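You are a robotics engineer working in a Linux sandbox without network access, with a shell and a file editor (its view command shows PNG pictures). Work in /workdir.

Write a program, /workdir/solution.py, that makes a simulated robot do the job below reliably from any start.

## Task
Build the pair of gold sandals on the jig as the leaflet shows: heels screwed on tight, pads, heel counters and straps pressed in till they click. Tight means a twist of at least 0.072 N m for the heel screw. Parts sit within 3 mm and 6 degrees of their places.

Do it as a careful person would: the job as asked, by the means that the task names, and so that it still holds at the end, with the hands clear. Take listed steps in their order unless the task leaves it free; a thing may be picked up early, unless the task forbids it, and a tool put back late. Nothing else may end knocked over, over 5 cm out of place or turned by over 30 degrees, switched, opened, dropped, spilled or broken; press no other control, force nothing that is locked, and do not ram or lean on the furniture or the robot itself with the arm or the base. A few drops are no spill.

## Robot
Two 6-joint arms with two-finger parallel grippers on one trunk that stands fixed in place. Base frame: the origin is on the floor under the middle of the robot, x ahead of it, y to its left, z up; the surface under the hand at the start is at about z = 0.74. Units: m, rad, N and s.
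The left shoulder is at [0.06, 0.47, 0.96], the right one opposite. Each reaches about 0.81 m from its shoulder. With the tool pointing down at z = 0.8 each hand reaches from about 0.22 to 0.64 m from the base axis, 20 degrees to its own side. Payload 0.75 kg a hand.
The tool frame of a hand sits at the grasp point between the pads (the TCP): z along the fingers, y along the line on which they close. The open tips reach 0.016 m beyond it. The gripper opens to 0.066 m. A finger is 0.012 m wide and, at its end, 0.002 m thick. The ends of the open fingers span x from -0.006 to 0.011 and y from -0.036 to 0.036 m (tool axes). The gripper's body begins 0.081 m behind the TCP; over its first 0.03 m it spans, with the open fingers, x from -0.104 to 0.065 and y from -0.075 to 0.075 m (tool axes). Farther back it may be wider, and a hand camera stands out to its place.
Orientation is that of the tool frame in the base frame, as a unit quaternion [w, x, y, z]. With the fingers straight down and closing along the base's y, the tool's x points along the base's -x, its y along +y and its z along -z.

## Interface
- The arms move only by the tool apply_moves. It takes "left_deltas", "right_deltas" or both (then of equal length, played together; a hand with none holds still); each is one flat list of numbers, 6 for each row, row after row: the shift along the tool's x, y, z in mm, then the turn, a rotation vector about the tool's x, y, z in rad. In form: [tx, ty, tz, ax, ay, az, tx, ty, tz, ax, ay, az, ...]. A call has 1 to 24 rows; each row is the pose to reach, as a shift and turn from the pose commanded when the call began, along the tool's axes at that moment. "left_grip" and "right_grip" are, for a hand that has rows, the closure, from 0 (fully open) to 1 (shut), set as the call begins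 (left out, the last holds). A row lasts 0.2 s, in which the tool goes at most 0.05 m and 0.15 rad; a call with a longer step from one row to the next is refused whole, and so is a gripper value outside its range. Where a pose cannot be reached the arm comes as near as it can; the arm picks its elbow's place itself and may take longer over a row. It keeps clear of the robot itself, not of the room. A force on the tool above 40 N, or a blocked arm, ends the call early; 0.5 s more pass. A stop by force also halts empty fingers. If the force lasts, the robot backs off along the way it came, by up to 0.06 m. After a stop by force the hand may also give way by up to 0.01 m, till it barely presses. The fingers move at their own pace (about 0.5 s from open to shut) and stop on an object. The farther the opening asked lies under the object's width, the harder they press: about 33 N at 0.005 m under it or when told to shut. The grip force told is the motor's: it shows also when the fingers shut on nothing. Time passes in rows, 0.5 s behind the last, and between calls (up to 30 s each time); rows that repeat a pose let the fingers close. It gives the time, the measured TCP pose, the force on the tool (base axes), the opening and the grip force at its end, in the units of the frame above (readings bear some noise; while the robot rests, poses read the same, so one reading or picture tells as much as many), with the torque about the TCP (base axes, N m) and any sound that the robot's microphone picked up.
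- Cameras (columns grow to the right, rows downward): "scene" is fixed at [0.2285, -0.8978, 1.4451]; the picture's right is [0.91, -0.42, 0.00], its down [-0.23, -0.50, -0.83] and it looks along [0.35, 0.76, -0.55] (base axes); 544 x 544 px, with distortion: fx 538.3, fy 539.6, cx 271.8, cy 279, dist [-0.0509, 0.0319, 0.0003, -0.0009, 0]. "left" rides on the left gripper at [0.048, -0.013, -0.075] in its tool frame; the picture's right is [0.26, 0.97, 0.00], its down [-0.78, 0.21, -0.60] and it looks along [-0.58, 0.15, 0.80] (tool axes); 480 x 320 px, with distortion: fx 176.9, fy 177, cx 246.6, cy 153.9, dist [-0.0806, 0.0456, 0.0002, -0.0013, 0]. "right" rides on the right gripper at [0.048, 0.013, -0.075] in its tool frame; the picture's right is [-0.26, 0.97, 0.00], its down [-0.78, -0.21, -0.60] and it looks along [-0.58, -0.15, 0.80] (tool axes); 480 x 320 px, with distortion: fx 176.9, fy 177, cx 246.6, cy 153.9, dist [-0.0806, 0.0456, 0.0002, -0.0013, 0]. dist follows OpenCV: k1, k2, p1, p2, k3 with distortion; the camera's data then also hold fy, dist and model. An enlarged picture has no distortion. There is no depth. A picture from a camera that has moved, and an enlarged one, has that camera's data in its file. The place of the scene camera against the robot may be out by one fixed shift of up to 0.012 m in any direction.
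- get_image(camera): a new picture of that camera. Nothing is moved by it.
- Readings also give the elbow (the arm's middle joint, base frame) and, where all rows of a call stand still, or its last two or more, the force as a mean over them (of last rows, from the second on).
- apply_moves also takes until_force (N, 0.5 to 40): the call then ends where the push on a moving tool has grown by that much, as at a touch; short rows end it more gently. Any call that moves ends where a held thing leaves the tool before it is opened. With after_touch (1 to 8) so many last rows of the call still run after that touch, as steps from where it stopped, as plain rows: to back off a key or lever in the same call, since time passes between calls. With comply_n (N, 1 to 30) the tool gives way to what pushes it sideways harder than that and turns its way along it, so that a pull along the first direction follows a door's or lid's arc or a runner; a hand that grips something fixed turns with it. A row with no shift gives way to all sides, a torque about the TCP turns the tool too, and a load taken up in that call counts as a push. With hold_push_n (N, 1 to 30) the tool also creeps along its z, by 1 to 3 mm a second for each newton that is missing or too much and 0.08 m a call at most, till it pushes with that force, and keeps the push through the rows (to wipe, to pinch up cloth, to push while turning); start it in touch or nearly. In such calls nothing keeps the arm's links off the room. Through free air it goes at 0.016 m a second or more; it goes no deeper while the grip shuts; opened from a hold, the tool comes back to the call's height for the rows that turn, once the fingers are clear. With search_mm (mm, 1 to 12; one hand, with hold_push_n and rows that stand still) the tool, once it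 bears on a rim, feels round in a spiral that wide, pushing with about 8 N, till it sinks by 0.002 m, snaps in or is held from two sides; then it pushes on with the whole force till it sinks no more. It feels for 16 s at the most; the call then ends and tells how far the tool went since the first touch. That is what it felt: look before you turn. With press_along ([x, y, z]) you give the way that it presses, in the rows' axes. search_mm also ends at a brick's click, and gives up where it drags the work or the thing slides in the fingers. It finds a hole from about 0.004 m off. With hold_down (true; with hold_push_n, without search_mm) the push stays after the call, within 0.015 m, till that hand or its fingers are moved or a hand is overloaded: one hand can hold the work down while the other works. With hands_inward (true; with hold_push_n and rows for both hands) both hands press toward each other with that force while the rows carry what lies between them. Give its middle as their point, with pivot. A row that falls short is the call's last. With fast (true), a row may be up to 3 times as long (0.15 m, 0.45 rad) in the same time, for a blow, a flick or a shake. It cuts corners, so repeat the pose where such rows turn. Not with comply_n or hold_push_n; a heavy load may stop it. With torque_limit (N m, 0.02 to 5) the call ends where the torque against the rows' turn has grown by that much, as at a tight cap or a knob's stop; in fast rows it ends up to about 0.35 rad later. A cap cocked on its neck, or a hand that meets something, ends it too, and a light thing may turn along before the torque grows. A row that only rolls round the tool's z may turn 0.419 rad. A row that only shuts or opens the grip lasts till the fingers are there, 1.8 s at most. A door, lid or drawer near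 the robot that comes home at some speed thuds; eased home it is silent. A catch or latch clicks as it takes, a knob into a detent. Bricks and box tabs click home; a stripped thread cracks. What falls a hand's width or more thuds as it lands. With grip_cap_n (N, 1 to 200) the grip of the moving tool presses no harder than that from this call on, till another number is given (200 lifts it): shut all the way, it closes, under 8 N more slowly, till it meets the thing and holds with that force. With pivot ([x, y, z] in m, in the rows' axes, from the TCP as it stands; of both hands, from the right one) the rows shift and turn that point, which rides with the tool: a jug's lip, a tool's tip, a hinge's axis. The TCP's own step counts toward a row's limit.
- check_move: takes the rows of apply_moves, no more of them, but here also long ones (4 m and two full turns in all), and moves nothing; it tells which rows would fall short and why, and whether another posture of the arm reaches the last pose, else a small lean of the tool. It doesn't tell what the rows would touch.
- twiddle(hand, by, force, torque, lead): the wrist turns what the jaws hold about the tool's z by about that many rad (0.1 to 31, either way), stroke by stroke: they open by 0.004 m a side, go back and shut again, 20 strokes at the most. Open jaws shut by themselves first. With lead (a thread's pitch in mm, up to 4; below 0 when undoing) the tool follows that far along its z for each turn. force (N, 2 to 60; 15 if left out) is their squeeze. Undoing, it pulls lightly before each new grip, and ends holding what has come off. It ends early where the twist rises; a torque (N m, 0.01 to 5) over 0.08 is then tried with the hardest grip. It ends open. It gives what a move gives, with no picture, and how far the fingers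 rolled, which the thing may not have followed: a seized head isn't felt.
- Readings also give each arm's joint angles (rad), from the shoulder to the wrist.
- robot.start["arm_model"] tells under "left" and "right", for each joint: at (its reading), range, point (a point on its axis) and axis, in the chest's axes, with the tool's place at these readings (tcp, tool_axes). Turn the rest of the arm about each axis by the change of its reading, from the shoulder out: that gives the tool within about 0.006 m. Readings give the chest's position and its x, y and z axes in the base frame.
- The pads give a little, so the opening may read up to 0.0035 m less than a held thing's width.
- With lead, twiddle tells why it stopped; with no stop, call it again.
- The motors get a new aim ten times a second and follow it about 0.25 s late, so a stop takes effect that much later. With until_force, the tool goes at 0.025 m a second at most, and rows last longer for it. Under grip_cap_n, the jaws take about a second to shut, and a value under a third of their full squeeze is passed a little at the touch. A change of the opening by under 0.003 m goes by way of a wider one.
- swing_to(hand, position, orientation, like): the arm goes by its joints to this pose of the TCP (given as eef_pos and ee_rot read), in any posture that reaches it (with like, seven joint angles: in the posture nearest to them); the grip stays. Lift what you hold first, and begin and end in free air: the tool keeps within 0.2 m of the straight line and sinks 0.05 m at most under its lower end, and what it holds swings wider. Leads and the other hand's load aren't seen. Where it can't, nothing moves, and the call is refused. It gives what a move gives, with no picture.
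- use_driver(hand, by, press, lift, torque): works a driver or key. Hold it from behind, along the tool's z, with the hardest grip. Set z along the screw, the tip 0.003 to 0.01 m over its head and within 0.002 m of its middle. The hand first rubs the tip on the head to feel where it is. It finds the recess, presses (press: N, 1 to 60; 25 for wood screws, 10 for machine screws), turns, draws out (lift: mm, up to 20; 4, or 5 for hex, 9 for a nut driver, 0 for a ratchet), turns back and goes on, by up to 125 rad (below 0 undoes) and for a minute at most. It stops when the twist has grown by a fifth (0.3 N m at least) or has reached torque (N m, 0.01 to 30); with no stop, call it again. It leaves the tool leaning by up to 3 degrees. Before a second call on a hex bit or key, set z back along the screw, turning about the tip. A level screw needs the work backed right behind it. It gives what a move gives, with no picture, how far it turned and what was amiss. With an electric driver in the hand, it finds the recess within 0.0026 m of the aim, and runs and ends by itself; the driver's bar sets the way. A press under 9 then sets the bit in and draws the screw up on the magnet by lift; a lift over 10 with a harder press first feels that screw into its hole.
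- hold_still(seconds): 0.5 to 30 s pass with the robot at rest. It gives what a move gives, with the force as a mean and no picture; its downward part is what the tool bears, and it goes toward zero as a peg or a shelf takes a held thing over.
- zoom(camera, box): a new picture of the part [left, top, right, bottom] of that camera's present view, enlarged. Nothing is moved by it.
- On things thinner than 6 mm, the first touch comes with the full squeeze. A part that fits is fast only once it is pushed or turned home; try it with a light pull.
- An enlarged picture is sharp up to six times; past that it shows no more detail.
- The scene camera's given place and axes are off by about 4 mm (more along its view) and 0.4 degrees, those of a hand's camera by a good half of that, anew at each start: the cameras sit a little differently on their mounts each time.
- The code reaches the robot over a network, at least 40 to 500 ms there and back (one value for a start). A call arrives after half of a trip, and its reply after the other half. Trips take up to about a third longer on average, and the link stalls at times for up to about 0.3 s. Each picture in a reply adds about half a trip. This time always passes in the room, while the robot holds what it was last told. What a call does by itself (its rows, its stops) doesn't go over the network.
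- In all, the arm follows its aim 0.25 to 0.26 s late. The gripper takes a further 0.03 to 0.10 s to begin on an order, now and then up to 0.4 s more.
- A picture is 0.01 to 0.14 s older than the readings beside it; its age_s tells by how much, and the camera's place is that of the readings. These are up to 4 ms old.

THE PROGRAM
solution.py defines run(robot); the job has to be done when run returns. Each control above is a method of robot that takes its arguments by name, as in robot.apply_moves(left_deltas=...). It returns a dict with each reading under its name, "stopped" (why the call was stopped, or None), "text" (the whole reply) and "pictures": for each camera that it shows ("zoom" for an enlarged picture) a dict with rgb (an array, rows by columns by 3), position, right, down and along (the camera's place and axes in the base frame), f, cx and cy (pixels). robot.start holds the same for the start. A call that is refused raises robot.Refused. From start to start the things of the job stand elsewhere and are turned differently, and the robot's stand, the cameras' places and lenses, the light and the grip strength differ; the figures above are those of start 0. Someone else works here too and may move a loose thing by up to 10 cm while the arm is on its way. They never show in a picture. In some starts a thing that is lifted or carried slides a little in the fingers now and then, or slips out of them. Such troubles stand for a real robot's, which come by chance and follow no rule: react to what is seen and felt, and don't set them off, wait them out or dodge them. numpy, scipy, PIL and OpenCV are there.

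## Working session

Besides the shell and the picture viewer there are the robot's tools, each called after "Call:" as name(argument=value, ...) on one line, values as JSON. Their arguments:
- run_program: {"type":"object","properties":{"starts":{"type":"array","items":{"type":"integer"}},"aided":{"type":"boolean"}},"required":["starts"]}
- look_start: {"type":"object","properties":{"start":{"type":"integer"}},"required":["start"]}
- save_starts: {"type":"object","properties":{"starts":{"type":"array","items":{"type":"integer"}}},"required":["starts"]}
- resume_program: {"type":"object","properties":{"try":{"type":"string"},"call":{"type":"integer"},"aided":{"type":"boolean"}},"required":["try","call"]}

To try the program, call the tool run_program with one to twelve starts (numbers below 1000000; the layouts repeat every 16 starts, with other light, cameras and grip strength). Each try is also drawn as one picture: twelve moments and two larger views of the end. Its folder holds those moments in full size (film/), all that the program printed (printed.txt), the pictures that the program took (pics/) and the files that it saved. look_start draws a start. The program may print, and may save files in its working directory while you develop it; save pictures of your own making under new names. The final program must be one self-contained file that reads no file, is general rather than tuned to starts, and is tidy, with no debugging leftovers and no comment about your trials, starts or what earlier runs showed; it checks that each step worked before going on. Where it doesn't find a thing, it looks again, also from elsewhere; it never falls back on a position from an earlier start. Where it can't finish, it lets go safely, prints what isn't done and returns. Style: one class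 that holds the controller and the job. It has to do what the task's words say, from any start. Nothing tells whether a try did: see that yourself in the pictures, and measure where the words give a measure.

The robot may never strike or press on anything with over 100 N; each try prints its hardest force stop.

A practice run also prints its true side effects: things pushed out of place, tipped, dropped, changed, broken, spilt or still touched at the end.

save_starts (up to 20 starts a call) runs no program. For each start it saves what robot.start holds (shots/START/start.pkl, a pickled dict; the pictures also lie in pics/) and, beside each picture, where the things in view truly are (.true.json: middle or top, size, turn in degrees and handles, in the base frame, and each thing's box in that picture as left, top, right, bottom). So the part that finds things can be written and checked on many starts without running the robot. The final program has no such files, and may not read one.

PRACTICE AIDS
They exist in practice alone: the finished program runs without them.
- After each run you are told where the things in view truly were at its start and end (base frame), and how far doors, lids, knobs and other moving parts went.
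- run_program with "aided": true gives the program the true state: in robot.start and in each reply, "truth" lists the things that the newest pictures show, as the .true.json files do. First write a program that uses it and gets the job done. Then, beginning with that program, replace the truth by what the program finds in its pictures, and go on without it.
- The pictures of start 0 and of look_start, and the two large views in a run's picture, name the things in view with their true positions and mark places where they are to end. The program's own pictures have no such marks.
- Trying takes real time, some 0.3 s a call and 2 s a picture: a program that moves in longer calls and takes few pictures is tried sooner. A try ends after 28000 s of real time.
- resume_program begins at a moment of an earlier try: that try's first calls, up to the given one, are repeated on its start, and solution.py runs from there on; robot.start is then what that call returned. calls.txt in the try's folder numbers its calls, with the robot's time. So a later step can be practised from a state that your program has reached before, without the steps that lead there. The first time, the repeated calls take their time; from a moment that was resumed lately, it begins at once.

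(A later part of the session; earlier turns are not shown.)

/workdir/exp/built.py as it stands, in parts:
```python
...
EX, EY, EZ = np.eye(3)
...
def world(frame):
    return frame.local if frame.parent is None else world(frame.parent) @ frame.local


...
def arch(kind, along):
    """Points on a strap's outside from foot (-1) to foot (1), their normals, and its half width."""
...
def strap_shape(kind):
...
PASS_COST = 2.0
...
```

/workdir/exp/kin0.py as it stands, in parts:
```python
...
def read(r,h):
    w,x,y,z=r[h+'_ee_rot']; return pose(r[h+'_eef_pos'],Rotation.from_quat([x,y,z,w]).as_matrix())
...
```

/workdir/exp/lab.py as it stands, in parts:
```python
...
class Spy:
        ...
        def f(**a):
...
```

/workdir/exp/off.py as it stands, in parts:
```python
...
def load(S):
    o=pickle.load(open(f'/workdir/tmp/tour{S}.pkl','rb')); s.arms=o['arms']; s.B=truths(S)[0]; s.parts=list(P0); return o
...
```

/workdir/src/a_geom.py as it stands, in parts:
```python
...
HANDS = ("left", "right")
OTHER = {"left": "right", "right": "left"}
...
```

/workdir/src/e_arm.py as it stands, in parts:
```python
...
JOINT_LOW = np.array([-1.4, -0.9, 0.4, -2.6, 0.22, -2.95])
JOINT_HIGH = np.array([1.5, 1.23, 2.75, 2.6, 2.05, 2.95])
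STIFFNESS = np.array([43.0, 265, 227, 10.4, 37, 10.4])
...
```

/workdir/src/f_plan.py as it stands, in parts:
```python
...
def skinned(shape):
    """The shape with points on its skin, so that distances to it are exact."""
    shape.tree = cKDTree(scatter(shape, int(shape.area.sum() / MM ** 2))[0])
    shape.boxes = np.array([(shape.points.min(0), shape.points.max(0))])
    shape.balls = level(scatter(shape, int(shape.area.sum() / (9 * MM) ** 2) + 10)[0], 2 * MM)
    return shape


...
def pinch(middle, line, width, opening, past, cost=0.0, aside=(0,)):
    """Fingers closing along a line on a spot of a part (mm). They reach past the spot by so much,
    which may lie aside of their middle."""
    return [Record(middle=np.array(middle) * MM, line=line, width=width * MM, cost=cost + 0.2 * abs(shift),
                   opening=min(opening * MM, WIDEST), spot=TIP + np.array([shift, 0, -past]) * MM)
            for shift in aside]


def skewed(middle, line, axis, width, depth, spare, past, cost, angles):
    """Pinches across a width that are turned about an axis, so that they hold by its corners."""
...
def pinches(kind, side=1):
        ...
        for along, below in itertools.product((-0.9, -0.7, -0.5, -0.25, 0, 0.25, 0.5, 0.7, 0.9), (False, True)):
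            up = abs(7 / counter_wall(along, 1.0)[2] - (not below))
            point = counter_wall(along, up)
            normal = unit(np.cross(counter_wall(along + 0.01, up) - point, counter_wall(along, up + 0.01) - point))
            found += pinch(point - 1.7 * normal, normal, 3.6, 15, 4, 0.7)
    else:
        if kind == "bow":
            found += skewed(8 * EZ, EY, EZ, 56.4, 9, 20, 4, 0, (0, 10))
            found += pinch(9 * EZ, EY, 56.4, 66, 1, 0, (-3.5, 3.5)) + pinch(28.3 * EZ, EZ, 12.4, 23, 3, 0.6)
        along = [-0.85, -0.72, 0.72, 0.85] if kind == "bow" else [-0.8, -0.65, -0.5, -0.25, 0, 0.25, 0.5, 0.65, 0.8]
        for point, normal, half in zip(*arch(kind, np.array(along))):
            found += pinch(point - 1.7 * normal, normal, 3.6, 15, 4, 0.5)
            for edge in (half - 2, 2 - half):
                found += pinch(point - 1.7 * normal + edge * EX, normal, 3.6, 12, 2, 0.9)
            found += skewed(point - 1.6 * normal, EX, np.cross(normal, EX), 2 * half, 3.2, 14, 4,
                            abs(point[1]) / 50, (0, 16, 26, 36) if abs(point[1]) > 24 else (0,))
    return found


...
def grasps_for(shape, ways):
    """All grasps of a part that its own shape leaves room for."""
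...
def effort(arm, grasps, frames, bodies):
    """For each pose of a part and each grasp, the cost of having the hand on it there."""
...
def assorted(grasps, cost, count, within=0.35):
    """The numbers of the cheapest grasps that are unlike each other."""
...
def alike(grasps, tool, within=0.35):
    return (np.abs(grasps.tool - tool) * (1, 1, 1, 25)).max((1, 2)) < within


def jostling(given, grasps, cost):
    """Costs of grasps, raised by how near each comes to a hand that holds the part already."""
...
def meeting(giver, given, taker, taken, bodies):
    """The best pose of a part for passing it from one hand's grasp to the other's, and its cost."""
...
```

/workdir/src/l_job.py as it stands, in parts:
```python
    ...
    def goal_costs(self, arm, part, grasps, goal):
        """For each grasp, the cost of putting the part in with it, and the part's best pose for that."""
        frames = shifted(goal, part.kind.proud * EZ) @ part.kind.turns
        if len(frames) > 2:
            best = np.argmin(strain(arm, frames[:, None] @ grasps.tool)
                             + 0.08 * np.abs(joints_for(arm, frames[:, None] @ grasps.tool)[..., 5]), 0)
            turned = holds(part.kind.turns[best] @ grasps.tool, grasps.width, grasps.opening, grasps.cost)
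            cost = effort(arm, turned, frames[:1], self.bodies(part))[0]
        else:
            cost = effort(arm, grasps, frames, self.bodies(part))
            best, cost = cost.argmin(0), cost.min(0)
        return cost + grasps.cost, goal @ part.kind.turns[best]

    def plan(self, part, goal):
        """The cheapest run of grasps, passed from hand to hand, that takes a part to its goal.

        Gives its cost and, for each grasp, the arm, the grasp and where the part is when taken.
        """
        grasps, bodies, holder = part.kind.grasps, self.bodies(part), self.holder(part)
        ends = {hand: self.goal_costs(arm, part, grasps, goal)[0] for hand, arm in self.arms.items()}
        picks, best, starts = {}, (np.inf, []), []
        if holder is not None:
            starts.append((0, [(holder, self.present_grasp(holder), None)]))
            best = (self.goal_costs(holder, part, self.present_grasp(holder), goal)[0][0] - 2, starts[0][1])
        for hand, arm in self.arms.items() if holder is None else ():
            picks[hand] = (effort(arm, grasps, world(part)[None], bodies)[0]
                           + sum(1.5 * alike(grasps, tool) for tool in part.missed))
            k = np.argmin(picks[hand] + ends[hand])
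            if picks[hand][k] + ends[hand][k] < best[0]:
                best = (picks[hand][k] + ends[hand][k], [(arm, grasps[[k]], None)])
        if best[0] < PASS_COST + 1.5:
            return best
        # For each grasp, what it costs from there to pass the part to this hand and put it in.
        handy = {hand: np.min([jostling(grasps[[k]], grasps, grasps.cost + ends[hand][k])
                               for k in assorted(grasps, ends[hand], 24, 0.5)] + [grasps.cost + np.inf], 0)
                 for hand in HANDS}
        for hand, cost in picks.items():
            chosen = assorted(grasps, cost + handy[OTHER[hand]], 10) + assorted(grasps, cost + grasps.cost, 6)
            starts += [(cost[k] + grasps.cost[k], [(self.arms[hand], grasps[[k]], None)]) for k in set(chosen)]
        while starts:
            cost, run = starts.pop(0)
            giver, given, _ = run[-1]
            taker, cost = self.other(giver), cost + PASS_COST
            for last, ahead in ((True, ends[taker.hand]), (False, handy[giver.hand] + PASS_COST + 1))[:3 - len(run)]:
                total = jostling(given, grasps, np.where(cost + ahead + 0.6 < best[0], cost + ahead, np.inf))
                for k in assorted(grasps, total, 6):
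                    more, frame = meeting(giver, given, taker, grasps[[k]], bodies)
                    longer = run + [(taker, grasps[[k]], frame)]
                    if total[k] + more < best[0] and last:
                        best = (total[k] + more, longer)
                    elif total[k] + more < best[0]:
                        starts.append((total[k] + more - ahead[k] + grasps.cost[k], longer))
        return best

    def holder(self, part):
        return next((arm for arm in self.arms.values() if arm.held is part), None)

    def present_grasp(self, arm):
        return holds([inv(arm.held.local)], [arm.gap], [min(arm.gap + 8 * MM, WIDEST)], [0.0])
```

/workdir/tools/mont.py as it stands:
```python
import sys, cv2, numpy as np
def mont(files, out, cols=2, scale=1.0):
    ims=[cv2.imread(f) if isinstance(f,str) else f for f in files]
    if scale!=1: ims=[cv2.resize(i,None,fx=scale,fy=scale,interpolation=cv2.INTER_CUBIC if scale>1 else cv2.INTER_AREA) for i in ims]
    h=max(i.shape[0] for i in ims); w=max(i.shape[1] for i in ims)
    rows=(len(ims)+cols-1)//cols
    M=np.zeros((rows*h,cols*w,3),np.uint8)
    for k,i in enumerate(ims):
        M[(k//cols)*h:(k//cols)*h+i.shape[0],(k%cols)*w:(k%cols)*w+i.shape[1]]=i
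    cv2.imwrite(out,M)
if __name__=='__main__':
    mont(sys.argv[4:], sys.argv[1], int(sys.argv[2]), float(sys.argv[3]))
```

```bash
cd /workdir && cat exp/lab.py exp/x1.py exp/x2.py exp/x4.py exp/x5.py exp/dry.py exp/off.py exp/u.py tools/build.py
```

```text
import os; os.environ['OMP_NUM_THREADS']='1'
from dev import *
from built import *
import built
cv2.setNumThreads(1)
NAMES={'block heel':'heel','heel counter':'counter','wide strap':'wide','bow strap':'bow','heel screw':'screw','heel pad':'pad','left sandal sole':'left sole','right sandal sole':'right sole'}
class Spy:
    def __init__(s,robot): s.r=robot; s.start=robot.start; s.Refused=robot.Refused; s.n=0; s.log=[]; s.last=robot.start; s.truth=robot.start.get('truth',[])
    def __getattr__(s,k):
        def f(**a):
            s.n+=1
            try: r=getattr(s.r,k)(**a)
            except s.Refused as e: pickle.dump((k,a,str(e),s.log[-3:]),open('refused.pkl','wb')); print('REFUSED',k,e); raise
            if 'truth' in r: s.truth=r['truth']
            if k!='zoom':
                s.last=r; s.log.append((s.n,k,a,{x:y for x,y in r.items() if x not in('pictures','truth')}))
                odd=[l for l in r['text'].split('\n') if not l.startswith(('left','right','clock','chest','stops so far'))]
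                if odd or r['stopped']: print('   #%d %s:'%(s.n,k),' | '.join(odd)[:330])
            return r
        return f
class Fake:
    Refused=ValueError
    def __init__(s,S): s.start=pickle.load(open(f'/workdir/shots/{S}/start.pkl','rb'))
class Lab(Cobbler):
    def __init__(s,robot):
        super().__init__(Spy(robot)); s.ims=[]
    def save(s,tag,**extra):
        class P(pickle.Pickler):
            def persistent_id(_,o): return ids.get(id(o))
        ids={id(v):k for k,v in s.shared().items()}
        P(open('ck_%s.pkl'%tag,'wb')).dump(({k:v for k,v in s.__dict__.items() if k not in('robot','kinds','limbs','ims','fixed','table','board','jig')},s.robot.n,s.robot.start['pictures'],extra)); print('CK',tag,'call',s.robot.n)
    def shared(s):
        d={}
        for n,k in s.kinds.items(): d['k'+n]=k; d['s'+n]=k.shape
        for i,b in enumerate(s.fixed): d['f%d'%i]=b
        for i,b in enumerate(s.limbs.fingers+[s.limbs.palm,s.limbs.lens,s.limbs.link]): d['l%d'%i]=b
        return d
    def load(s,f,note=True):
        class U(pickle.Unpickler):
            def persistent_load(_,k): return s.shared()[k]
        d,s.robot.n,s.robot.start['pictures'],extra=U(open(f,'rb')).load(); s.__dict__.update(d)
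        if note: s.note(s.robot.start)
        return extra
    def from_truth(s,S):
        B,T=truths(S); s.B=B; s.parts=[]
        for a in s.arms.values(): a.base=pose(shoulder_of(a.hand)-B)
        for t in T:
            if t['name'] in NAMES:
                n=NAMES[t['name']]; R=rot(EZ*(t['yaw']+90)*DEG)@rot(-EY*t['tilt']*DEG); F=pose(t['centre']-B-R@s.kinds[n].shape.middle,R)
                if 'sole' in n: F=pose((-.076,SIDE[n.split()[0]]*.18,.009))
                if n=='pad': F[2,3]=.0175
                s.add_part(n,F)
    def tr(s,name): return [(((t['centre']-s.B)*1e3).round().astype(int).tolist(),t['yaw'],t['tilt']) for t in s.robot.truth if NAMES.get(t['name'])==name]
    def show(s,view,targets=()): s.ims.append(draw(view,targets,s.bodies(),spacing=5))
    def dump(s,cols=3,scale=.75):
        if s.ims: mont(s.ims,'/workdir/tmp/a.png',cols,scale)
        pickle.dump(s.robot.log,open('log.pkl','wb'))
from lab import *
class X(Lab):
    def boot(s,S):
        s.from_truth(S)
        for a in s.arms.values(): s.survey(a)
        for a in s.arms.values(): s.swing(a,a.joints)
        for h in ('right','left'):
            a=s.arms[h]; k=SIDE[h]
            for y,az,el in((.3,3.14,1.2),(.15,k*2.2,1.),(.25,k*1.2,1.1),(.3,0,1.2),(.3,-k*1.5,1.1),(.0,k*2.,.6),(.05,k*2.6,1.2)):
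                d=np.r_[heading(az)[:2]*np.cos(el),np.sin(el)]
                s.travel(a,s.viewpoint(a,(0,k*y,.02),lambda t,r:-10*t@d+abs(r-.25)*20)); s.survey(a)
            print(h,len(a.sightings),a.bias*1e3,a.slack*1e3)
    def best(s,part,goal,mask=0,hands=HANDS):
        g=part.kind.grasps; opts=[]
        for h in hands:
            a=s.arms[h]; c=s.effort(a,part,world(part)[None],True)+g.costs+mask+.1*abs(joints_for(a,world(part)@g.tools)[:,5]); G=goal@part.kind.turns
            c=c+s.effort(a,part,G,True); k,i=np.unravel_index(np.argmin(c),c.shape); opts.append((c[k,i],h,i,G[k]))
        c,h,i,G=min(opts,key=lambda o:o[0]); print('best',part.kind.name,h,'cost %.2f'%c,'w',g.widths[i],'z',g.tools[i][:3,2],'y',g.tools[i][:3,1]); assert c<99
        return s.arms[h],i,G
    def mid(s,p): return apply(world(p),p.shape.middle)
    def refit(s,views,parts,sp=(3,6),reaches=(16,8,4),marks=()):
        old=[world(p) for p in parts]
        r=fit(views,list(parts)+list(marks),s.bodies(),[loose(p,spread(*sp)) for p in parts]+[loose(v.camera,spread(.3,.06)) for v in views],reaches)
        for k,p in enumerate(parts): print('  fit',p.kind.name,'share %.2f'%r.share[k],'moved',offset(world(p),old[k])*np.repeat([1e3,1/DEG],3),'sd',np.sqrt(np.diag(r.covariance[k]))[:3]*1e3)
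        return r
    def take(s,a,p,i):
        g=p.kind.grasps; views=[]
        s.travel(a,s.viewpoint(a,s.mid(p),lambda t,r:abs(t[:,2]-.6)*5+r*10,p)); views.append(s.snap(a,s.mid(p),p.shape.radius+.01))
        s.travel(a,world(p)@g.tools[i]@pose(-.045*EZ),g.openings[i]); views.append(s.snap(a,s.mid(p),p.shape.radius+.01))
        s.refit(views,[p]); T=world(p)@g.tools[i]
        s.glide(a,T@pose(-.015*EZ)); s.glide(a,shifted(T,EZ*.001),.004); s.settle(a,T,(.7,.7)); r=s.grip(a,0); r=s.grip(a,0)
        print('  gap %.1f of %.1f'%(a.gap*1e3,g.widths[i]*1e3),r[a.hand+'_finger_force'],'err',offset(tool_at(a,a.joints),T)*1e3)
        s.attach(a,p); a.opening=g.openings[i]; s.glide(a,shifted(T,EZ*.04))
    def attach(s,a,p): T=tool_at(a,a.joints); p.local=inv(T)@world(p); p.parent=node(T); a.held=p
    def release(s,a,back=.045):
        p=a.held; p.local=world(p); p.parent=None; a.held=None; s.grip(a,a.opening)
        if back: s.glide(a,tool_at(a,a.joints)@pose(-back*EZ))
    def hover(s,a,G,up,marks,rad=.04,at=None):
        p=a.held; b=s.other(a); at=G[:3,3] if at is None else at
        s.travel(a,shifted(G,EZ*(up+.025))@inv(p.local)); s.glide(a,shifted(G,EZ*up)@inv(p.local))
        own=unit((tool_at(a,a.joints)@mount_of(a))[:3,3]-at)
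        s.travel(b,s.viewpoint(b,at+np.array([[0,0,.006],[0,0,up],[0,.02,up],[0,-.02,up]]),lambda t,r:abs(t[:,2]-.45)*5+r*6+3*(t@own)**2,p),WIDEST)
        views=[s.snap(x,at+EZ*(up+rad*.4),rad) for x in(a,b)]; s.refit(views,[p],marks=marks)
        for v in views: s.show(v,[p]+marks)
    def push(s,a,F,point=None,at=None,n=4):
        q=a.joints if at is None else joints_for(a,at); T=tool_at(a,q); lever=(apply(T,TIP) if point is None else point)-T[:3,3]
        tau=jacobian(a.hand,q+a.bias[:6]).T@np.r_[F,np.cross(lever,F)]; sag,fr=lag(a.hand,q)
        return s.send(a,list(np.linspace(a.aim,q+sag+a.slack.mean(0)+tau/STIFFNESS,n+1)[1:]))
    def where(s,a,G,tag=''):
        r=s.robot.last; print('  ',tag,'off',offset(world(a.held),G)*np.repeat([1e3,1/DEG],3),'F',r[a.hand+'_contact_force'],'gap %.1f'%(a.gap*1e3))
    def creep(s,a,T,pt,upto=0,gate=0,most=45,quiet=False):
        stall=0; out=[]; sag,fr=lag(a.hand,a.joints); want=joints_for(a,shifted(tool_at(a,a.joints),-EZ*.002))-a.joints
        s.send(a,list(np.linspace(a.aim,a.joints+sag+a.slack.mean(0)+np.clip(want/.001,-1,1)*.8*(fr+(a.slack[1]-a.slack[0])/2),4)[1:]))
        for k in range(most):
            m=s.miss(a,T,pt); h=-m[2]/MM; out.append('(%.1f %.1f %.1f|%.0f)'%(*(-m[:3]*1e3),s.robot.last[a.hand+'_contact_force'][2]))
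            if h<upto or stall>(4 if h<gate+2 else 12): break
            step=np.clip(.3*abs(h-gate),.8,2.5)
            if 0<h-gate<2.5 and np.hypot(*m[:2])>.55*MM: step=.25
            d=np.clip(m*.7,-np.repeat([.0015,.01],3),np.repeat([.0015,.01],3)); d[2]=-step*MM
            if h<gate-1.5: d[[0,1,3,4,5]]*=.3
            s.nudge(a,d,pt); stall=max(stall+step-(s.miss(a,T,pt)[2]-m[2])/MM,0)
        if not quiet: print('  creep',' '.join(out),'rot',m[3:]/DEG)
    def find(s,n,k=0): return sorted([p for p in s.parts if p.kind.name==n and not p.fitted],key=lambda p:-world(p)[1,3])[k]
def run(robot):
    s=X(robot)
    try:
        s.boot(6); s.save('boot')
        for side in(1,):
            p=s.find('heel',1); a,i,G=s.best(p,pose((-.076,.055*side,.017))); s.take(a,p,i); s.hover(a,G,.014,[s.jig],.05); s.save('heel')
            n=s.robot.n; print(s.settle(a,shifted(G,EZ*.0075)@inv(p.local),(.4,.7),[p.local[:3,3]],12),s.robot.n-n); s.where(a,G)
            s.glide(a,shifted(G,-EZ*.001)@inv(p.local),.003); s.where(a,G); s.push(a,-EZ*5); s.where(a,G); s.push(a,EZ*0); s.where(a,G)
            s.release(a); views=[s.snap(x,s.mid(p),.045) for x in s.arms.values()]; s.refit(views,[p],marks=[s.jig]); print(s.tr('heel'),offset(world(p),G)*1e3); p.fitted=True
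            for v in views: s.show(v,[p])
        s.save('heeled')
    finally: s.dump()
from x1 import *
def roll(s,a,by,step=.4,gap=None,**o):
    n=int(abs(by)/step)+1; o[a.hand+'_deltas']=[v for k in range(n) for v in(0,0,0,0,0,by*(k+1)/n)]
    if gap is not None: o[a.hand+'_grip']=1-gap/WIDEST
    r=s.note(s.robot.apply_moves(**o)); a.aim=a.joints if r['stopped'] else a.aim+np.r_[0,0,0,0,0,-SIDE[a.hand]*by]; return r
def run(robot):
    s=X(robot); e=s.load('/workdir/runs/027_start6/ck_st.pkl'); G,p,R=e['G'],e['p'],e['R']
    try:
        sole=[p for p in s.parts if p.fitted and 'sole' in p.kind.name][0]; a=s.arms['left']; tip=EZ*.0162
        def look():
            views=[s.snap(x,G[:3,3],.02) for x in s.arms.values()]; s.refit(views,[p],marks=[sole]); print('screw at',offset(world(p),G)*np.repeat([1e3,1/DEG],3),s.tr('screw'),s.tr('heel'))
            for v in views: s.show(v,[])
        def st(tag): r=s.robot.last; print('   ',tag,((apply(tool_at(a,a.joints),tip)-G[:3,3])*1e3).round(1),'j6 %.3f lag %.0f'%(a.joints[5],(a.aim-a.joints)[5]*1e3),'Mz',r['left_moment'][2],'gap %.1f'%(a.gap*1e3),r['left_finger_force'])
        tip=np.array([.003,0,.0162]); s.push(a,-EZ*2)
        def turn(by,n):
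            F=forward('left',a.aim); r=s.send(a,[inverse('left',F@pose(tip,EZ*by*(k+1)/n)@pose(-tip)) for k in range(n)]); st('turn %.2f'%by); print('       ',s.tr('screw')[-1],s.tr('heel')[0],s.tr('left sole'))
        turn(-.2,1); turn(1.2,8); turn(-.2,1); turn(1.2,8); turn(-.15,1); turn(1.2,8); turn(-.15,1); turn(1.4,10)
        for k in range(2): roll(s,a,.4,.41); st('fast'); print('       ',s.tr('screw')[-1],s.tr('heel')[0],s.tr('left sole'))
        s.save('snug',G=G,p=p,R=R)
        for k in range(3): turn(-.05,1)
    finally: s.dump(2,.8)
from x1 import *
def put(s,p,G,gate,pt,marks,rad,mask=0):
    a,i,G=s.best(p,G,mask); s.take(a,p,i); s.hover(a,G,gate*MM+.012,marks,rad); s.save(p.kind.name+'_h',G=G)
    s.creep(a,G@inv(p.local),apply(p.local,pt),-.5,gate); s.save(p.kind.name+'_in',G=G); c=s.clicks; T=tool_at(a,a.joints)
    for F in (4,8,12,16,20,25):
        r=s.push(a,-EZ*F,G[:3,3]); s.where(a,G,F)
        if s.clicks>c or r['stopped']: break
    s.push(a,EZ*0); s.where(a,G); s.release(a); views=[s.snap(x,s.mid(p),rad) for x in s.arms.values()]; s.refit(views,[p],marks=marks); print('END',offset(world(p),G)*np.repeat([1e3,1/DEG],3),s.tr(p.kind.name)); p.fitted=True
    for v in views: s.show(v,[p])
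    s.save(p.kind.name+'_end',G=G)
def run(robot):
    s=X(robot); e=s.load('/workdir/runs/028_start6/ck_snug.pkl'); G,p=e['G'],e['p']
    try:
        sole=[p for p in s.parts if p.fitted and 'sole' in p.kind.name][0]; a=s.arms['left']; s.grip(a,.02); s.glide(a,shifted(tool_at(a,a.joints),EZ*.04)); s.arms['right'].slack*=0
        s.refit([s.snap(x,G[:3,3],.08) for x in s.arms.values()],[sole],marks=[s.jig]); p.local=world(sole)@pose(EZ*.053)
        put(s,s.find('pad'),world(sole)@pose(EZ*.053),4,(0,0,0),[sole],.03)
        put(s,s.find('wide'),world(sole)@pose((.124,0,.0112)),6.4,(0,0,-.006),[sole],.045)
        put(s,s.find('bow'),world(sole)@pose((.168,0,.008)),6.4,(0,0,-.006),[sole],.045)
    finally: s.dump(4,.7)
from x1 import *
def pack(s,v):
    return dict(png=cv2.imencode('.png',v.rgb)[1],cam=v.camera.local,f=v.f,centre=v.centre,white=v.white,arms=v.arms,hand=v.hand)
class C(X):
    def snap(s,a,*k,**o):
        v=super().snap(a,*k,**o); v.arms={h:(x.joints,x.gap) for h,x in s.arms.items()}; v.hand=a.hand; return v
    def survey(s,a):
        v=super().survey(a); v.tiles=[]
        if len(a.sightings)>1:
            for u in(120,360):
                for w in(80,240):
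                    e,r=sight(v,np.array([u,w])); p=e+r[0]; v.tiles.append(s.snap(a,p,82/177*project(v,p)[1]))
        return v
def run(robot):
    s=C(robot); S=int(os.getcwd().split('start')[-1]); s.find_board(); out={'tour':[],'near':[]}; B,_=truths(S); s.B=B
    for a in s.arms.values(): s.survey(a)
    for a in s.arms.values(): s.swing(a,a.joints)
    F=[]
    for a in s.arms.values(): s.grip(a,0); F.append(s.grip(a,0)[a.hand+'_finger_force']); s.grip(a,WIDEST)
    known={}
    z=s.robot.__getattr__('zoom')
    def zoom(**k):
        r=z(**k)
        for t in r.get('truth',[]):
            if 'centre' in t: known[(t['name'],)+tuple(np.round(t['centre'],3))]=t
        return r
    s.robot.zoom=zoom
    for h in('right','left'):
        V=s.tour(s.arms[h]); out['tour']+=[[pack(s,x) for x in [v]+v.tiles] for v in V]; print(h,[int(v.found) for v in V]); s.park(s.arms[h])
    out['truth0']=list(known.values())
    for t in sorted(out['truth0'],key=lambda t:t['centre'][1]):
        if NAMES.get(t['name']) in('heel','counter','wide','bow','screw'):
          try: known={}; p=t['centre']-B+np.random.normal(0,.003,3); V=s.inspect(p,.025 if 'screw' in t['name'] else .06,3); out['near'].append((t,p,[pack(s,v) for v in V],list(known.values())))
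          except robot.Refused: pass
    out['arms']=s.arms; pickle.dump(out,open(f'/workdir/tmp/tour{S}.pkl','wb')); print('F',F,[len(n[2]) for n in out['near']],s.robot.last['clock'])
from lab import *
t=time.time(); s=Lab(Fake(0)); print('%.1f'%(time.time()-t),{n:len(k.grasps) for n,k in s.kinds.items()})
for S in map(int,sys.argv[1:]):
    P,F=pickle.load(open(f'/workdir/tmp/parts{S}.pkl','rb')); s.from_truth(S); s.parts=[]; s.leaflet.local=F; s.leaflet.shape=leaflet_shape(220); t=time.time(); o=[]
    for n,f in P: s.add_part(n,f)
    for n in('heel','sole','screw','pad','counter','wide','bow'):
        for side in HANDS:
            name=side+' sole' if n=='sole' else n; c=[p for p in s.parts if p.kind.name==name and not p.fitted]
            if not c: continue
            p=max(c,key=lambda p:world(p)[1,3]); G=pose((-.076,.055*SIDE[side],.017))@p.kind.seat; cost,run=s.plan(p,G)
            if cost>7:
                g=p.kind.grasps; f=lambda c:'%d/%.1f/w%.0f/t%.0f'%((c<99).sum(),c.min(),g.width[c.argmin()]*1e3,np.arccos(-g.tool[c.argmin(),2,2])/DEG) if c.min()<99 else '-'
                print('   ',S%16,n,side,(world(p)[:3,3]*1e3).round(),world(p)[:3,2],[(h[0],f(effort(a,g,world(p)[None],s.bodies(p))[0]),f(s.goal_costs(a,p,g,G)[0]),int((strain(a,(G@p.kind.turns[:2])[:,None]@g.tool)<99).sum())) for h,a in s.arms.items()])
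            o.append('%s%s %.1f '%(n[:2],side[0].upper(),cost)+'>'.join('%s%.0f'%(a.hand[0],g.width[0]*1e3) for a,g,f in run)+('/t%.0f'%(np.arccos(-run[-1][1].tool[0,2,2])/DEG) if run else '')); p.local=G; p.fitted=True
            if cost<1.8: o.pop()
    print(S%16,'%.0fs'%(time.time()-t),' | '.join(o),flush=True)
from x1 import *
s=X(Fake(0)); P0=list(s.parts)
def load(S):
    o=pickle.load(open(f'/workdir/tmp/tour{S}.pkl','rb')); s.arms=o['arms']; s.B=truths(S)[0]; s.parts=list(P0); return o
def unpack(d):
    a=s.arms[d['hand']]
    for h,(q,g) in d['arms'].items(): s.arms[h].joints,s.arms[h].gap=q,g
    v=make_view(dict(rgb=cv2.imdecode(d['png'],1),f=d['f'],cx=d['centre'][0]+.5,cy=d['centre'][1]+.5),node(tool_at(a,a.joints)@mount_of(a)),[b for x in s.arms.values() for b in s.blinds(x,x.joints)]); balance(v,s.bodies()); return v
from lab import *
sh=skinned(strap_shape('bow'))
print([(tuple((w.middle*1e3).round().astype(int).tolist()),round(w.width*1e3),len(grasps_for(sh,[w]))) for w in pinches('bow') if w.middle[1]>=0])
import glob,sys
out=''
for f in sorted(glob.glob('/workdir/src/[a-z]_*.py')):
    t=''.join(l for l in open(f) if '# DEV' not in l)
    body=t.strip('\n')
    out+=('' if not out else '\n\n' if body.startswith('    ') else '\n\n\n')+body
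open('/workdir/exp/built.py','w').write(out+'\n')
if len(sys.argv)>1:
    open('/workdir/solution.py','w').write(out+'\n' if sys.argv[1]=='final' else "import os; os.environ['OMP_NUM_THREADS']='1'\nimport sys; sys.path.insert(0,'/workdir/exp')\nfrom %s import run\n"%sys.argv[1])
```

View /workdir/start0/pics/000_scene.png

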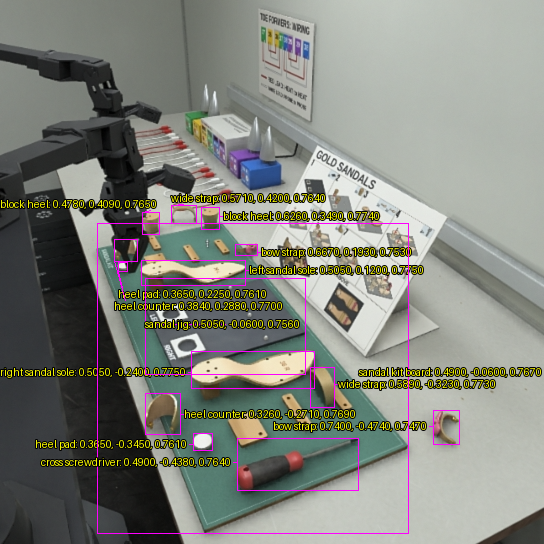

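```bash
cd /workdir && cat exp/dev.py | head -50; python - <<'E'
import pickle,json
s=pickle.load(open('/workdir/shots/0/start.pkl','rb'))
print([ (j['range']) for j in s['arm_model']['left']['joints']] if 'joints' in s['arm_model']['left'] else s['arm_model']['left'])
E
cd exp && time python u.py; cd ..; for S in 16 17 18 19 20 21 22 24 25 26 27; do python - $S <<'E'
import pickle,sys,numpy as np
S=int(sys.argv[1]);P,F=pickle.load(open(f'/workdir/tmp/parts{S}.pkl','rb'))
print(S%16,' '.join('%s(%d,%d,%d|%.1f)'%(n[:2],*(f[:3,3]*1e3),f[2,2]) for n,f in P if n not in('pad','left sole','right sole')))
E
done
```

```text
import sys,pickle,time; sys.path[:0]=['/workdir/src','/workdir/tools']
from d_vision import *
from mont import mont
np.set_printoptions(precision=2,suppress=True,linewidth=200)
def fat(p):
    p=dict(p); p['rgb']=cv2.imdecode(p['png'],1); return p
def slim(p):
    p=dict(p); p['png']=cv2.imencode('.png',p.pop('rgb'))[1]; return p
def campose(p):
    R=np.array([p['right'],p['down'],p['along']]).T; u,_,vt=np.linalg.svd(R); return pose(p['position'],u@vt)
def draw(view,targets,bodies,scale=1,spacing=3):
    im=cv2.resize(view.rgb[...,::-1],None,fx=scale,fy=scale,interpolation=cv2.INTER_CUBIC)
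    for b in targets:
        t=outline(view,b,bodies,spacing)
        if not len(t.points): continue
        find_edges(t,4); s=edge_errors(t,.8).sure
        for p,k in zip(t.pixels,s):
            cv2.circle(im,tuple(int(round(v*16)) for v in (p+.5)*scale-.5),10,(255,0,0) if k>.4 else (0,0,255),-1,cv2.LINE_AA,4)
    return im
def shapefit(groups,params,builders,reaches,prior=3.,fixed=(),verbose=True):
    """groups: list of (views,targets,bodies,free); builders: list of (fn(params)->pieces, [bodies])"""
    keys=[(k,i) for k in params if k not in fixed for i in range(np.size(params[k]))]
    for k in params: params[k]=np.array(params[k],float)
    p0={k:v.copy() for k,v in params.items()}
    pts=lambda fn:np.vstack([p.points for p in fn(params)])
    free=[]
    for g in groups:
        for f in g[3]:
            if not among(f,free): free.append(f)
    idx={id(f.frame):k for k,f in enumerate(free)}
    n=len(keys); size=n+6*len(free)
    for reach in reaches:
        D={}
        for fn,bs in builders:
            m=mesh(*fn(params)); base=m.points; d=np.zeros(base.shape+(n,),np.float32)
            for j,(k,i) in enumerate(keys):
                params[k].flat[i]+=.01; d[...,j]=(pts(fn)-base)/.01; params[k].flat[i]-=.01
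            for b in bs: b.shape=m; D[id(b)]=d
        traces=[outline(v,b,g[2],4) for g in groups for v in g[0] for b in g[1]]
        traces=[find_edges(t,reach) for t in traces if len(t.points)]
        for blur in np.geomspace(reach/2,max(reach/7,.6),4):
            N=np.zeros((size,size)); r=np.zeros(size); ss=sw=sn=0
            for j,(k,i) in enumerate(keys): N[j,j]=prior**-2; r[j]=(p0[k].flat[i]-params[k].flat[i])/prior**2
            for k,f in enumerate(free):
                b=slice(n+6*k,n+6*k+6); N[b,b]=f.information; r[b]=f.information@offset(f.about,f.frame.local)
            for t in traces:
                s=edge_errors(t,blur); cols=[];rows=[]
                if id(t.body) in D:
                    a,b=t.body.shape.ends[t.edge].T; d=D[id(t.body)]
                    pl=s.pull@world(t.body)[:3,:3]; rows.append(np.einsum('ni,nij->nj',pl*(1-t.along[:,None]),d[a])+np.einsum('ni,nij->nj',pl*t.along[:,None],d[b])); cols+=list(range(n))
{'at': [0.72344, 0.19792, 0.0, 1.50046, 0.00122, 1.45752, 0.72187], 'range': [[-3.05433, 3.05433], [-1.81514, 1.22173], [0.0, 0.0], [0.03491, 3.10669], [-3.05433, 3.05433], [-1.8326, 2.19911], [-3.05433, 3.05433]], 'point': [[0.06, 0.47, -0.048], [0.06, 0.47, 0.0], [0.06, 0.47, 0.0], [0.148, 0.3923, 0.2824], [0.2967, 0.261, 0.257], [0.371, 0.1953, 0.2442], [0.3698, 0.1962, 0.1395]], 'axis': [[0.0, 0.0, -1.0], [0.662, 0.7495, 0.0], [0.0, 0.0, 0.0], [0.662, 0.7495, 0.0], [-0.7434, 0.6566, 0.1273], [0.6619, 0.7496, -0.0013], [0.0116, -0.0085, 0.9999]], 'slides': [False, False, False, False, False, False, False], 'tcp': [0.3688, 0.197, 0.0445], 'tool_axes': [[-0.9999, 0.0007, 0.0108], [0.0008, 1.0, 0.0085], [-0.0108, 0.0085, -0.9999]]}
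[((0, 0, 8), 57, 64), ((0, 0, 8), 56, 64), ((0, 0, 8), 57, 64), ((0, 0, 9), 56, 64), ((0, 0, 9), 56, 64), ((0, 0, 28), 12, 28), ((0, 24, 13), 4, 0), ((3, 24, 13), 4, 1), ((-3, 24, 13), 4, 1), ((0, 25, 13), 11, 34), ((0, 25, 13), 11, 34), ((0, 25, 13), 11, 34), ((0, 25, 13), 11, 45), ((0, 25, 13), 11, 34), ((0, 25, 13), 11, 34), ((0, 25, 13), 11, 34), ((0, 26, 7), 4, 0), ((3, 26, 7), 4, 0), ((-3, 26, 7), 4, 0), ((0, 26, 7), 10, 33), ((0, 26, 7), 10, 34), ((0, 26, 7), 10, 37), ((0, 26, 7), 10, 47), ((0, 26, 7), 10, 37), ((0, 26, 7), 10, 34), ((0, 26, 7), 10, 33)]
0 he(135,409,8|1.0) he(-12,468,0|1.0) wi(81,479,6|1.0) bo(260,-423,4|0.3) bo(170,263,9|0.2) wi(99,-263,15|1.0) co(-108,336,13|1.0) co(-169,-219,12|1.0) sc(90,305,23|1.0) sc(152,510,14|1.0)
1 he(281,360,-2|1.0) co(-16,-266,15|1.0) he(246,264,-1|1.0) co(132,308,14|1.0) bo(96,-315,16|1.0) wi(41,-285,16|1.0) bo(-167,170,13|0.2) wi(-117,345,14|1.0) sc(-74,234,23|1.0) sc(-163,52,24|1.0)
2 he(232,345,0|1.0) co(220,-328,28|0.0) he(76,332,9|1.0) wi(-15,-280,15|1.0) wi(160,460,7|1.0) bo(-50,436,16|0.1) bo(120,-264,16|1.0) co(13,328,14|1.0) sc(-59,519,15|1.0) sc(166,267,24|1.0)
3 he(147,496,-1|1.0) he(68,513,-1|1.0) wi(212,-311,6|1.0) co(-87,351,13|1.0) co(-154,-205,13|1.0) bo(134,-262,15|1.0) wi(120,258,14|1.0) bo(-178,207,10|0.3) sc(33,463,13|1.0) sc(81,417,22|1.0)
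4 he(71,465,-1|1.0) co(-121,439,9|0.9) co(-62,-310,16|1.0) he(84,283,8|1.0) wi(160,-362,15|1.0) wi(222,305,5|1.0) bo(-150,226,14|1.0) sc(-143,130,23|1.0) sc(128,480,13|1.0)
5 co(210,-273,27|0.0) he(94,471,0|1.0) he(-107,347,8|1.0) co(159,271,13|1.0) bo(-92,441,5|1.0) bo(120,-285,16|1.0) wi(7,-297,15|1.0) wi(219,378,5|1.0) sc(38,398,23|1.0) sc(69,405,22|1.0)
6 he(94,506,0|1.0) he(-50,462,0|1.0) co(184,-326,30|-0.0) co(179,487,27|0.0) wi(54,-295,16|1.0) bo(120,338,15|1.0) wi(-28,375,15|1.0) bo(-43,-335,16|1.0) sc(4,308,23|1.0) sc(-124,342,23|1.0)
8 he(17,388,7|1.0) he(201,249,16|0.2) co(-145,-373,14|1.0) wi(58,-305,15|1.0) wi(195,422,5|0.1) bo(169,-377,7|0.3) co(65,278,15|1.0) bo(-77,395,13|1.0) sc(-16,444,13|1.0) sc(-194,158,14|1.0)
9 he(240,276,-1|1.0) co(-73,481,26|0.0) he(150,451,17|0.1) wi(40,-285,17|1.0) wi(113,276,19|0.0) sc(-140,214,23|1.0) sc(-158,384,23|1.0)
10 he(48,468,-1|1.0) he(248,285,-1|1.0) co(-58,462,26|0.0) co(-41,-285,16|1.0) wi(140,410,10|0.1) bo(243,-370,4|0.2) wi(39,-312,15|1.0) sc(-7,301,23|1.0) sc(-92,414,23|1.0)
11 he(-78,505,-1|1.0) he(204,303,16|0.1) co(-17,-291,17|1.0) wi(161,460,5|1.0) wi(137,-278,15|1.0) bo(204,-290,6|1.0) co(-91,379,13|1.0) bo(-180,324,9|0.3) sc(-80,240,23|1.0) sc(-187,172,14|1.0)
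real	0m0.744s
user	0m0.606s
sys	0m0.067s
```

```bash
cd /workdir && python - <<'E'
import re
p='src/f_plan.py'; t=open(p).read()
t=t.replace("""            found += pinch(9 * EZ, EY, 56.4, 66, 1, 0, (-3.5, 3.5)) + pinch(28.3 * EZ, EZ, 12.4, 23, 3, 0.6)
""","""            found += pinch(9 * EZ, EY, 56.4, 66, 1, 0, (-3.5, 3.5))
            found += skewed(28.1 * EZ, EZ, EY, 13, 2, 9, 2, 0.6, (0, 15))
""")
t=t.replace("""        for point, normal, half in zip(*arch(kind, np.array(along))):
            found += pinch(point - 1.7 * normal, normal, 3.6, 15, 4, 0.5)
            for edge in (half - 2, 2 - half):
                found += pinch(point - 1.7 * normal + edge * EX, normal, 3.6, 12, 2, 0.9)
""","""        thick = 5.5 if kind == "bow" else 4
        for point, normal, half in zip(*arch(kind, np.array(along))):
            found += pinch(point - thick / 2 * normal, normal, thick, 15, 4, 0.5)
            for edge in (half - 2, 2 - half):
                found += pinch(point - thick / 2 * normal + edge * EX, normal, thick, 12, 2, 0.9)
""")
open(p,'w').write(t)
p='src/e_arm.py'; t=open(p).read()
t=t.replace("1.5, 1.23,","1.5, 1.21,")
open(p,'w').write(t)
E
python tools/build.py; cd exp; python u.py; (python dry.py 16 17 18 19 20 21 > ../tmp/o.txt & python dry.py 22 24 25 26 27 > ../tmp/o1.txt; wait); cat ../tmp/o.txt ../tmp/o1.txt
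```

```text
[((0, 0, 8), 57, 64), ((0, 0, 8), 56, 64), ((0, 0, 8), 57, 64), ((0, 0, 9), 56, 64), ((0, 0, 9), 56, 64), ((0, 0, 28), 13, 27), ((0, 0, 28), 13, 32), ((0, 0, 28), 13, 26), ((0, 23, 12), 6, 0), ((3, 23, 12), 6, 5), ((-3, 23, 12), 6, 5), ((0, 25, 13), 11, 34), ((0, 25, 13), 11, 34), ((0, 25, 13), 11, 34), ((0, 25, 13), 11, 45), ((0, 25, 13), 11, 34), ((0, 25, 13), 11, 34), ((0, 25, 13), 11, 34), ((0, 25, 7), 6, 0), ((3, 25, 7), 6, 1), ((-3, 25, 7), 6, 1), ((0, 26, 7), 10, 33), ((0, 26, 7), 10, 34), ((0, 26, 7), 10, 37), ((0, 26, 7), 10, 47), ((0, 26, 7), 10, 37), ((0, 26, 7), 10, 34), ((0, 26, 7), 10, 33)]
4.0 {'heel': 852, 'screw': 2555, 'pad': 2304, 'counter': 345, 'wide': 2425, 'bow': 1437, 'left sole': 418, 'right sole': 413}
    0 bow right [ 260. -423.    4.] [-0.67  0.7   0.25] [('l', '-', '-', 0), ('r', '2/1.4/w13/t78', '80/0.5/w56/t23', 356)]
0 23s boL 6.8 l6>r11/t34 | boR 10.4 r13>l10>r11/t34
    1 heel right [247. 264.  -2.] [-0.  0.  1.] [('l', '22/0.3/w46/t34', '61/0.3/w47/t23', 120), ('r', '-', '131/0.1/w47/t0', 236)]
1 31s heR 7.7 l43>r37>l43/t23 | boL 2.5 l56/t34
2 28s coR 4.2 r54>l4/t23 | boL 5.2 l13>r56/t34
    3 heel right [148. 496.  -2.] [-0.  0.  1.] [('l', '95/0.0/w47/t11', '22/0.8/w47/t34', 50), ('r', '-', '133/0.1/w47/t0', 250)]
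3 23s heR 7.4 l47>r37>l47/t34 | boL 6.1 l6>r11/t34
4 24s soL 2.0 l54/t23 | wiL 2.3 l22/t45
    5 heel left [ 95. 471.  -1.] [-0.01 -0.    1.  ] [('l', '94/0.0/w47/t11', '33/0.6/w47/t34', 70), ('r', '-', '103/0.1/w47/t11', 177)]
    5 heel right [-107.  348.    8.] [0. 0. 1.] [('l', '159/0.0/w46/t0', '2/2.2/w47/t56', 8), ('r', '-', '131/0.1/w47/t0', 236)]
    5 counter right [ 211. -273.   27.] [ 0.88 -0.47  0.02] [('l', '-', '-', 0), ('r', '8/1.2/w54/t124', '118/0.1/w54/t0', 147)]
5 18s heL 7.2 l47>r37>l47/t34 | heR 8.7 l47>r37>l47/t56 | soL 3.4 l57/t45 | scR 3.3 l9/t56 | paL 2.2 l29/t23 | coL 1.8 l54/t34 | coR inf  | wiL 6.3 l19>r21/t45 | boL 6.7 l10>r11/t34
4.0 {'heel': 852, 'screw': 2555, 'pad': 2304, 'counter': 345, 'wide': 2425, 'bow': 1437, 'left sole': 418, 'right sole': 413}
6 33s coL 2.0 l54/t34 | coR 3.9 r54>l4/t5
    8 bow right [ 170. -377.    8.] [ 0.09 -0.95  0.3 ] [('l', '-', '-', 0), ('r', '2/0.4/w13/t76', '80/0.5/w56/t23', 356)]
8 24s heR 5.1 l34>r47/t0 | wiL 4.9 l4>r22/t45 | boL 2.8 l11/t34 | boR 9.6 r13>l10>r11/t34
    9 heel right [241. 276.  -1.] [-0. -0.  1.] [('l', '23/0.4/w47/t34', '30/0.6/w47/t34', 73), ('r', '-', '143/0.1/w47/t0', 271)]
9 25s heL 2.1 l47/t23 | heR 7.4 l47>r37>l47/t34 | coL 2.3 l4/t34 | wiL 4.1 l4>r22/t23
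10 32s coL 2.6 l54/t34 | wiL 4.1 l4>r21/t11 | boL 5.0 r13>l56/t23
11 21s heR 4.8 l37>r47/t0 | boL 6.4 l6>r11/t34
```

```bash
cd /workdir && cat > exp/u.py <<'E'
from lab import *
sh=skinned(strap_shape('bow'))
al=np.arange(.58,.9,.04)
for a,point,normal,half in zip(al,*arch('bow',al)):
    print('%.2f'%a,[len(grasps_for(sh,pinch(point-2.5*normal+e*EX,normal,5,op,past))) for op in (11,) for e,past in((0,4),(0,2),(half-3,3),(half-2,2))])
E
python - <<'E'
p='/workdir/src/l_job.py'; t=open(p).read()
a=t.index("    def plan("); b=t.index("    def holder(")
t=t[:a]+'''    def plan(self, part, goal):
        """The cheapest run of grasps, passed from hand to hand, that takes a part to its goal.

        Gives its cost and, for each grasp, the arm, the grasp and where the part is when taken.
        """
        grasps, bodies, holder = part.kind.grasps, self.bodies(part), self.holder(part)
        if holder is not None:
            grasps = np.concatenate([self.present_grasp(holder), grasps]).view(np.recarray)
        own = grasps.cost + sum(1.5 * alike(grasps, tool) for tool in part.missed)
        ends, picks, pool = {}, {}, assorted(grasps, own, 70, 0.75)
        for hand, arm in self.arms.items():
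            ends[hand], picks[hand] = self.goal_costs(arm, part, grasps, goal)[0], own + np.inf
            if holder is None:
                picks[hand] = own + effort(arm, grasps, world(part)[None], bodies)[0]
            elif holder is arm:
                picks[hand][0] = 0
            for cost, count in ((picks[hand] + ends[hand], 1), (picks[hand], 16), (own + ends[hand], 24)):
                pool += assorted(grasps, cost, count, 0.4)
        pool, queue, seen, order = np.unique(pool), [], set(), itertools.count()

        def consider(cost, run):
            hand, k, _ = run[-1]
            least = cost + min(ends[hand][k], PASS_COST + 1 + min(ends[OTHER[hand]].min(), PASS_COST + 1))
            if least < np.inf and (hand, k) not in seen:
                heapq.heappush(queue, (least, next(order), cost, run))

        for hand, k in itertools.product(HANDS, pool):
            consider(picks[hand][k], [(hand, k, world(part))])
        best = (np.inf, [])
        while queue and queue[0][0] < best[0] - 0.5:
            cost, run = heapq.heappop(queue)[2:]
            hand, k, frame = run[-1]
            if (hand, k) in seen:
                continue
            if frame is None:
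                more, frame = meeting(self.arms[OTHER[hand]], grasps[[run[-2][1]]], self.arms[hand], grasps[[k]], bodies)
                consider(cost + more, run[:-1] + [(hand, k, frame)])
                continue
            seen.add((hand, k))
            if cost + ends[hand][k] < best[0]:
                best = (cost + ends[hand][k], run)
            for j, more in zip(pool, jostling(grasps[[k]], grasps[pool], own[pool])):
                consider(cost + PASS_COST + more, run + [(OTHER[hand], j, None)])
        return best[0], [(self.arms[hand], grasps[[k]], frame) for hand, k, frame in best[1]]

'''+t[b:]
t=t.replace("return cost + grasps.cost, goal","return cost, goal")
open(p,'w').write(t)
p='/workdir/src/a_geom.py'; t=open(p).read(); open(p,'w').write("import heapq\n"+t)
E
python tools/build.py; cd exp; python u.py;  (python dry.py 16 17 18 19 20 21 > ../tmp/o.txt & python dry.py 22 24 25 26 27 > ../tmp/o1.txt; wait); cat ../tmp/o.txt ../tmp/o1.txt | grep -v '^    '
```

```text
0.58 [0, 0, 0, 0]
0.62 [0, 0, 0, 1]
0.66 [0, 1, 3, 8]
0.70 [0, 0, 0, 4]
0.74 [0, 0, 0, 3]
0.78 [0, 0, 0, 3]
0.82 [0, 0, 0, 1]
0.86 [0, 0, 0, 0]
0.90 [0, 0, 0, 0]
3.6 {'heel': 852, 'screw': 2555, 'pad': 2304, 'counter': 345, 'wide': 2425, 'bow': 1437, 'left sole': 418, 'right sole': 413}
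0 20s boL 6.8 l6>r11/t34 | boR 10.3 r13>l11>r11/t34
1 25s heR 7.4 l46>r37>l46/t23 | boL 2.5 l56/t34
2 24s coR 4.2 r54>l4/t23 | boL 5.2 l13>r56/t34
3 19s heR 7.5 l43>r37>l46/t34 | boL 6.1 l6>r11/t34
4 21s soL 2.0 l54/t23 | wiL 2.3 l22/t45
5 18s heL 7.5 l43>r37>l46/t34 | heR 9.3 l43>r37>l47/t56 | soL 3.4 l57/t45 | scR 3.3 l9/t56 | paL 2.2 l29/t23 | coL 1.8 l54/t34 | coR 12.0 r54>l4>r54/t90 | wiL 6.3 l19>r19/t24 | boL 6.8 l11>r11/t34
3.6 {'heel': 852, 'screw': 2555, 'pad': 2304, 'counter': 345, 'wide': 2425, 'bow': 1437, 'left sole': 418, 'right sole': 413}
6 29s coL 2.0 l54/t34 | coR 3.9 r54>l4/t5
8 19s heR 5.1 l34>r47/t0 | wiL 5.1 l4>r22/t45 | boL 2.8 l11/t34 | boR 9.6 r13>l11>r11/t34
9 21s heL 2.1 l47/t23 | heR 7.9 l47>r37>l47/t34 | coL 2.3 l4/t34 | wiL 4.1 l4>r22/t23
10 25s coL 2.6 l54/t34 | wiL 4.2 l4>r21/t23 | boL 5.0 r13>l56/t23
11 19s heR 5.0 l37>r47/t11 | boL 6.4 l6>r11/t34
```

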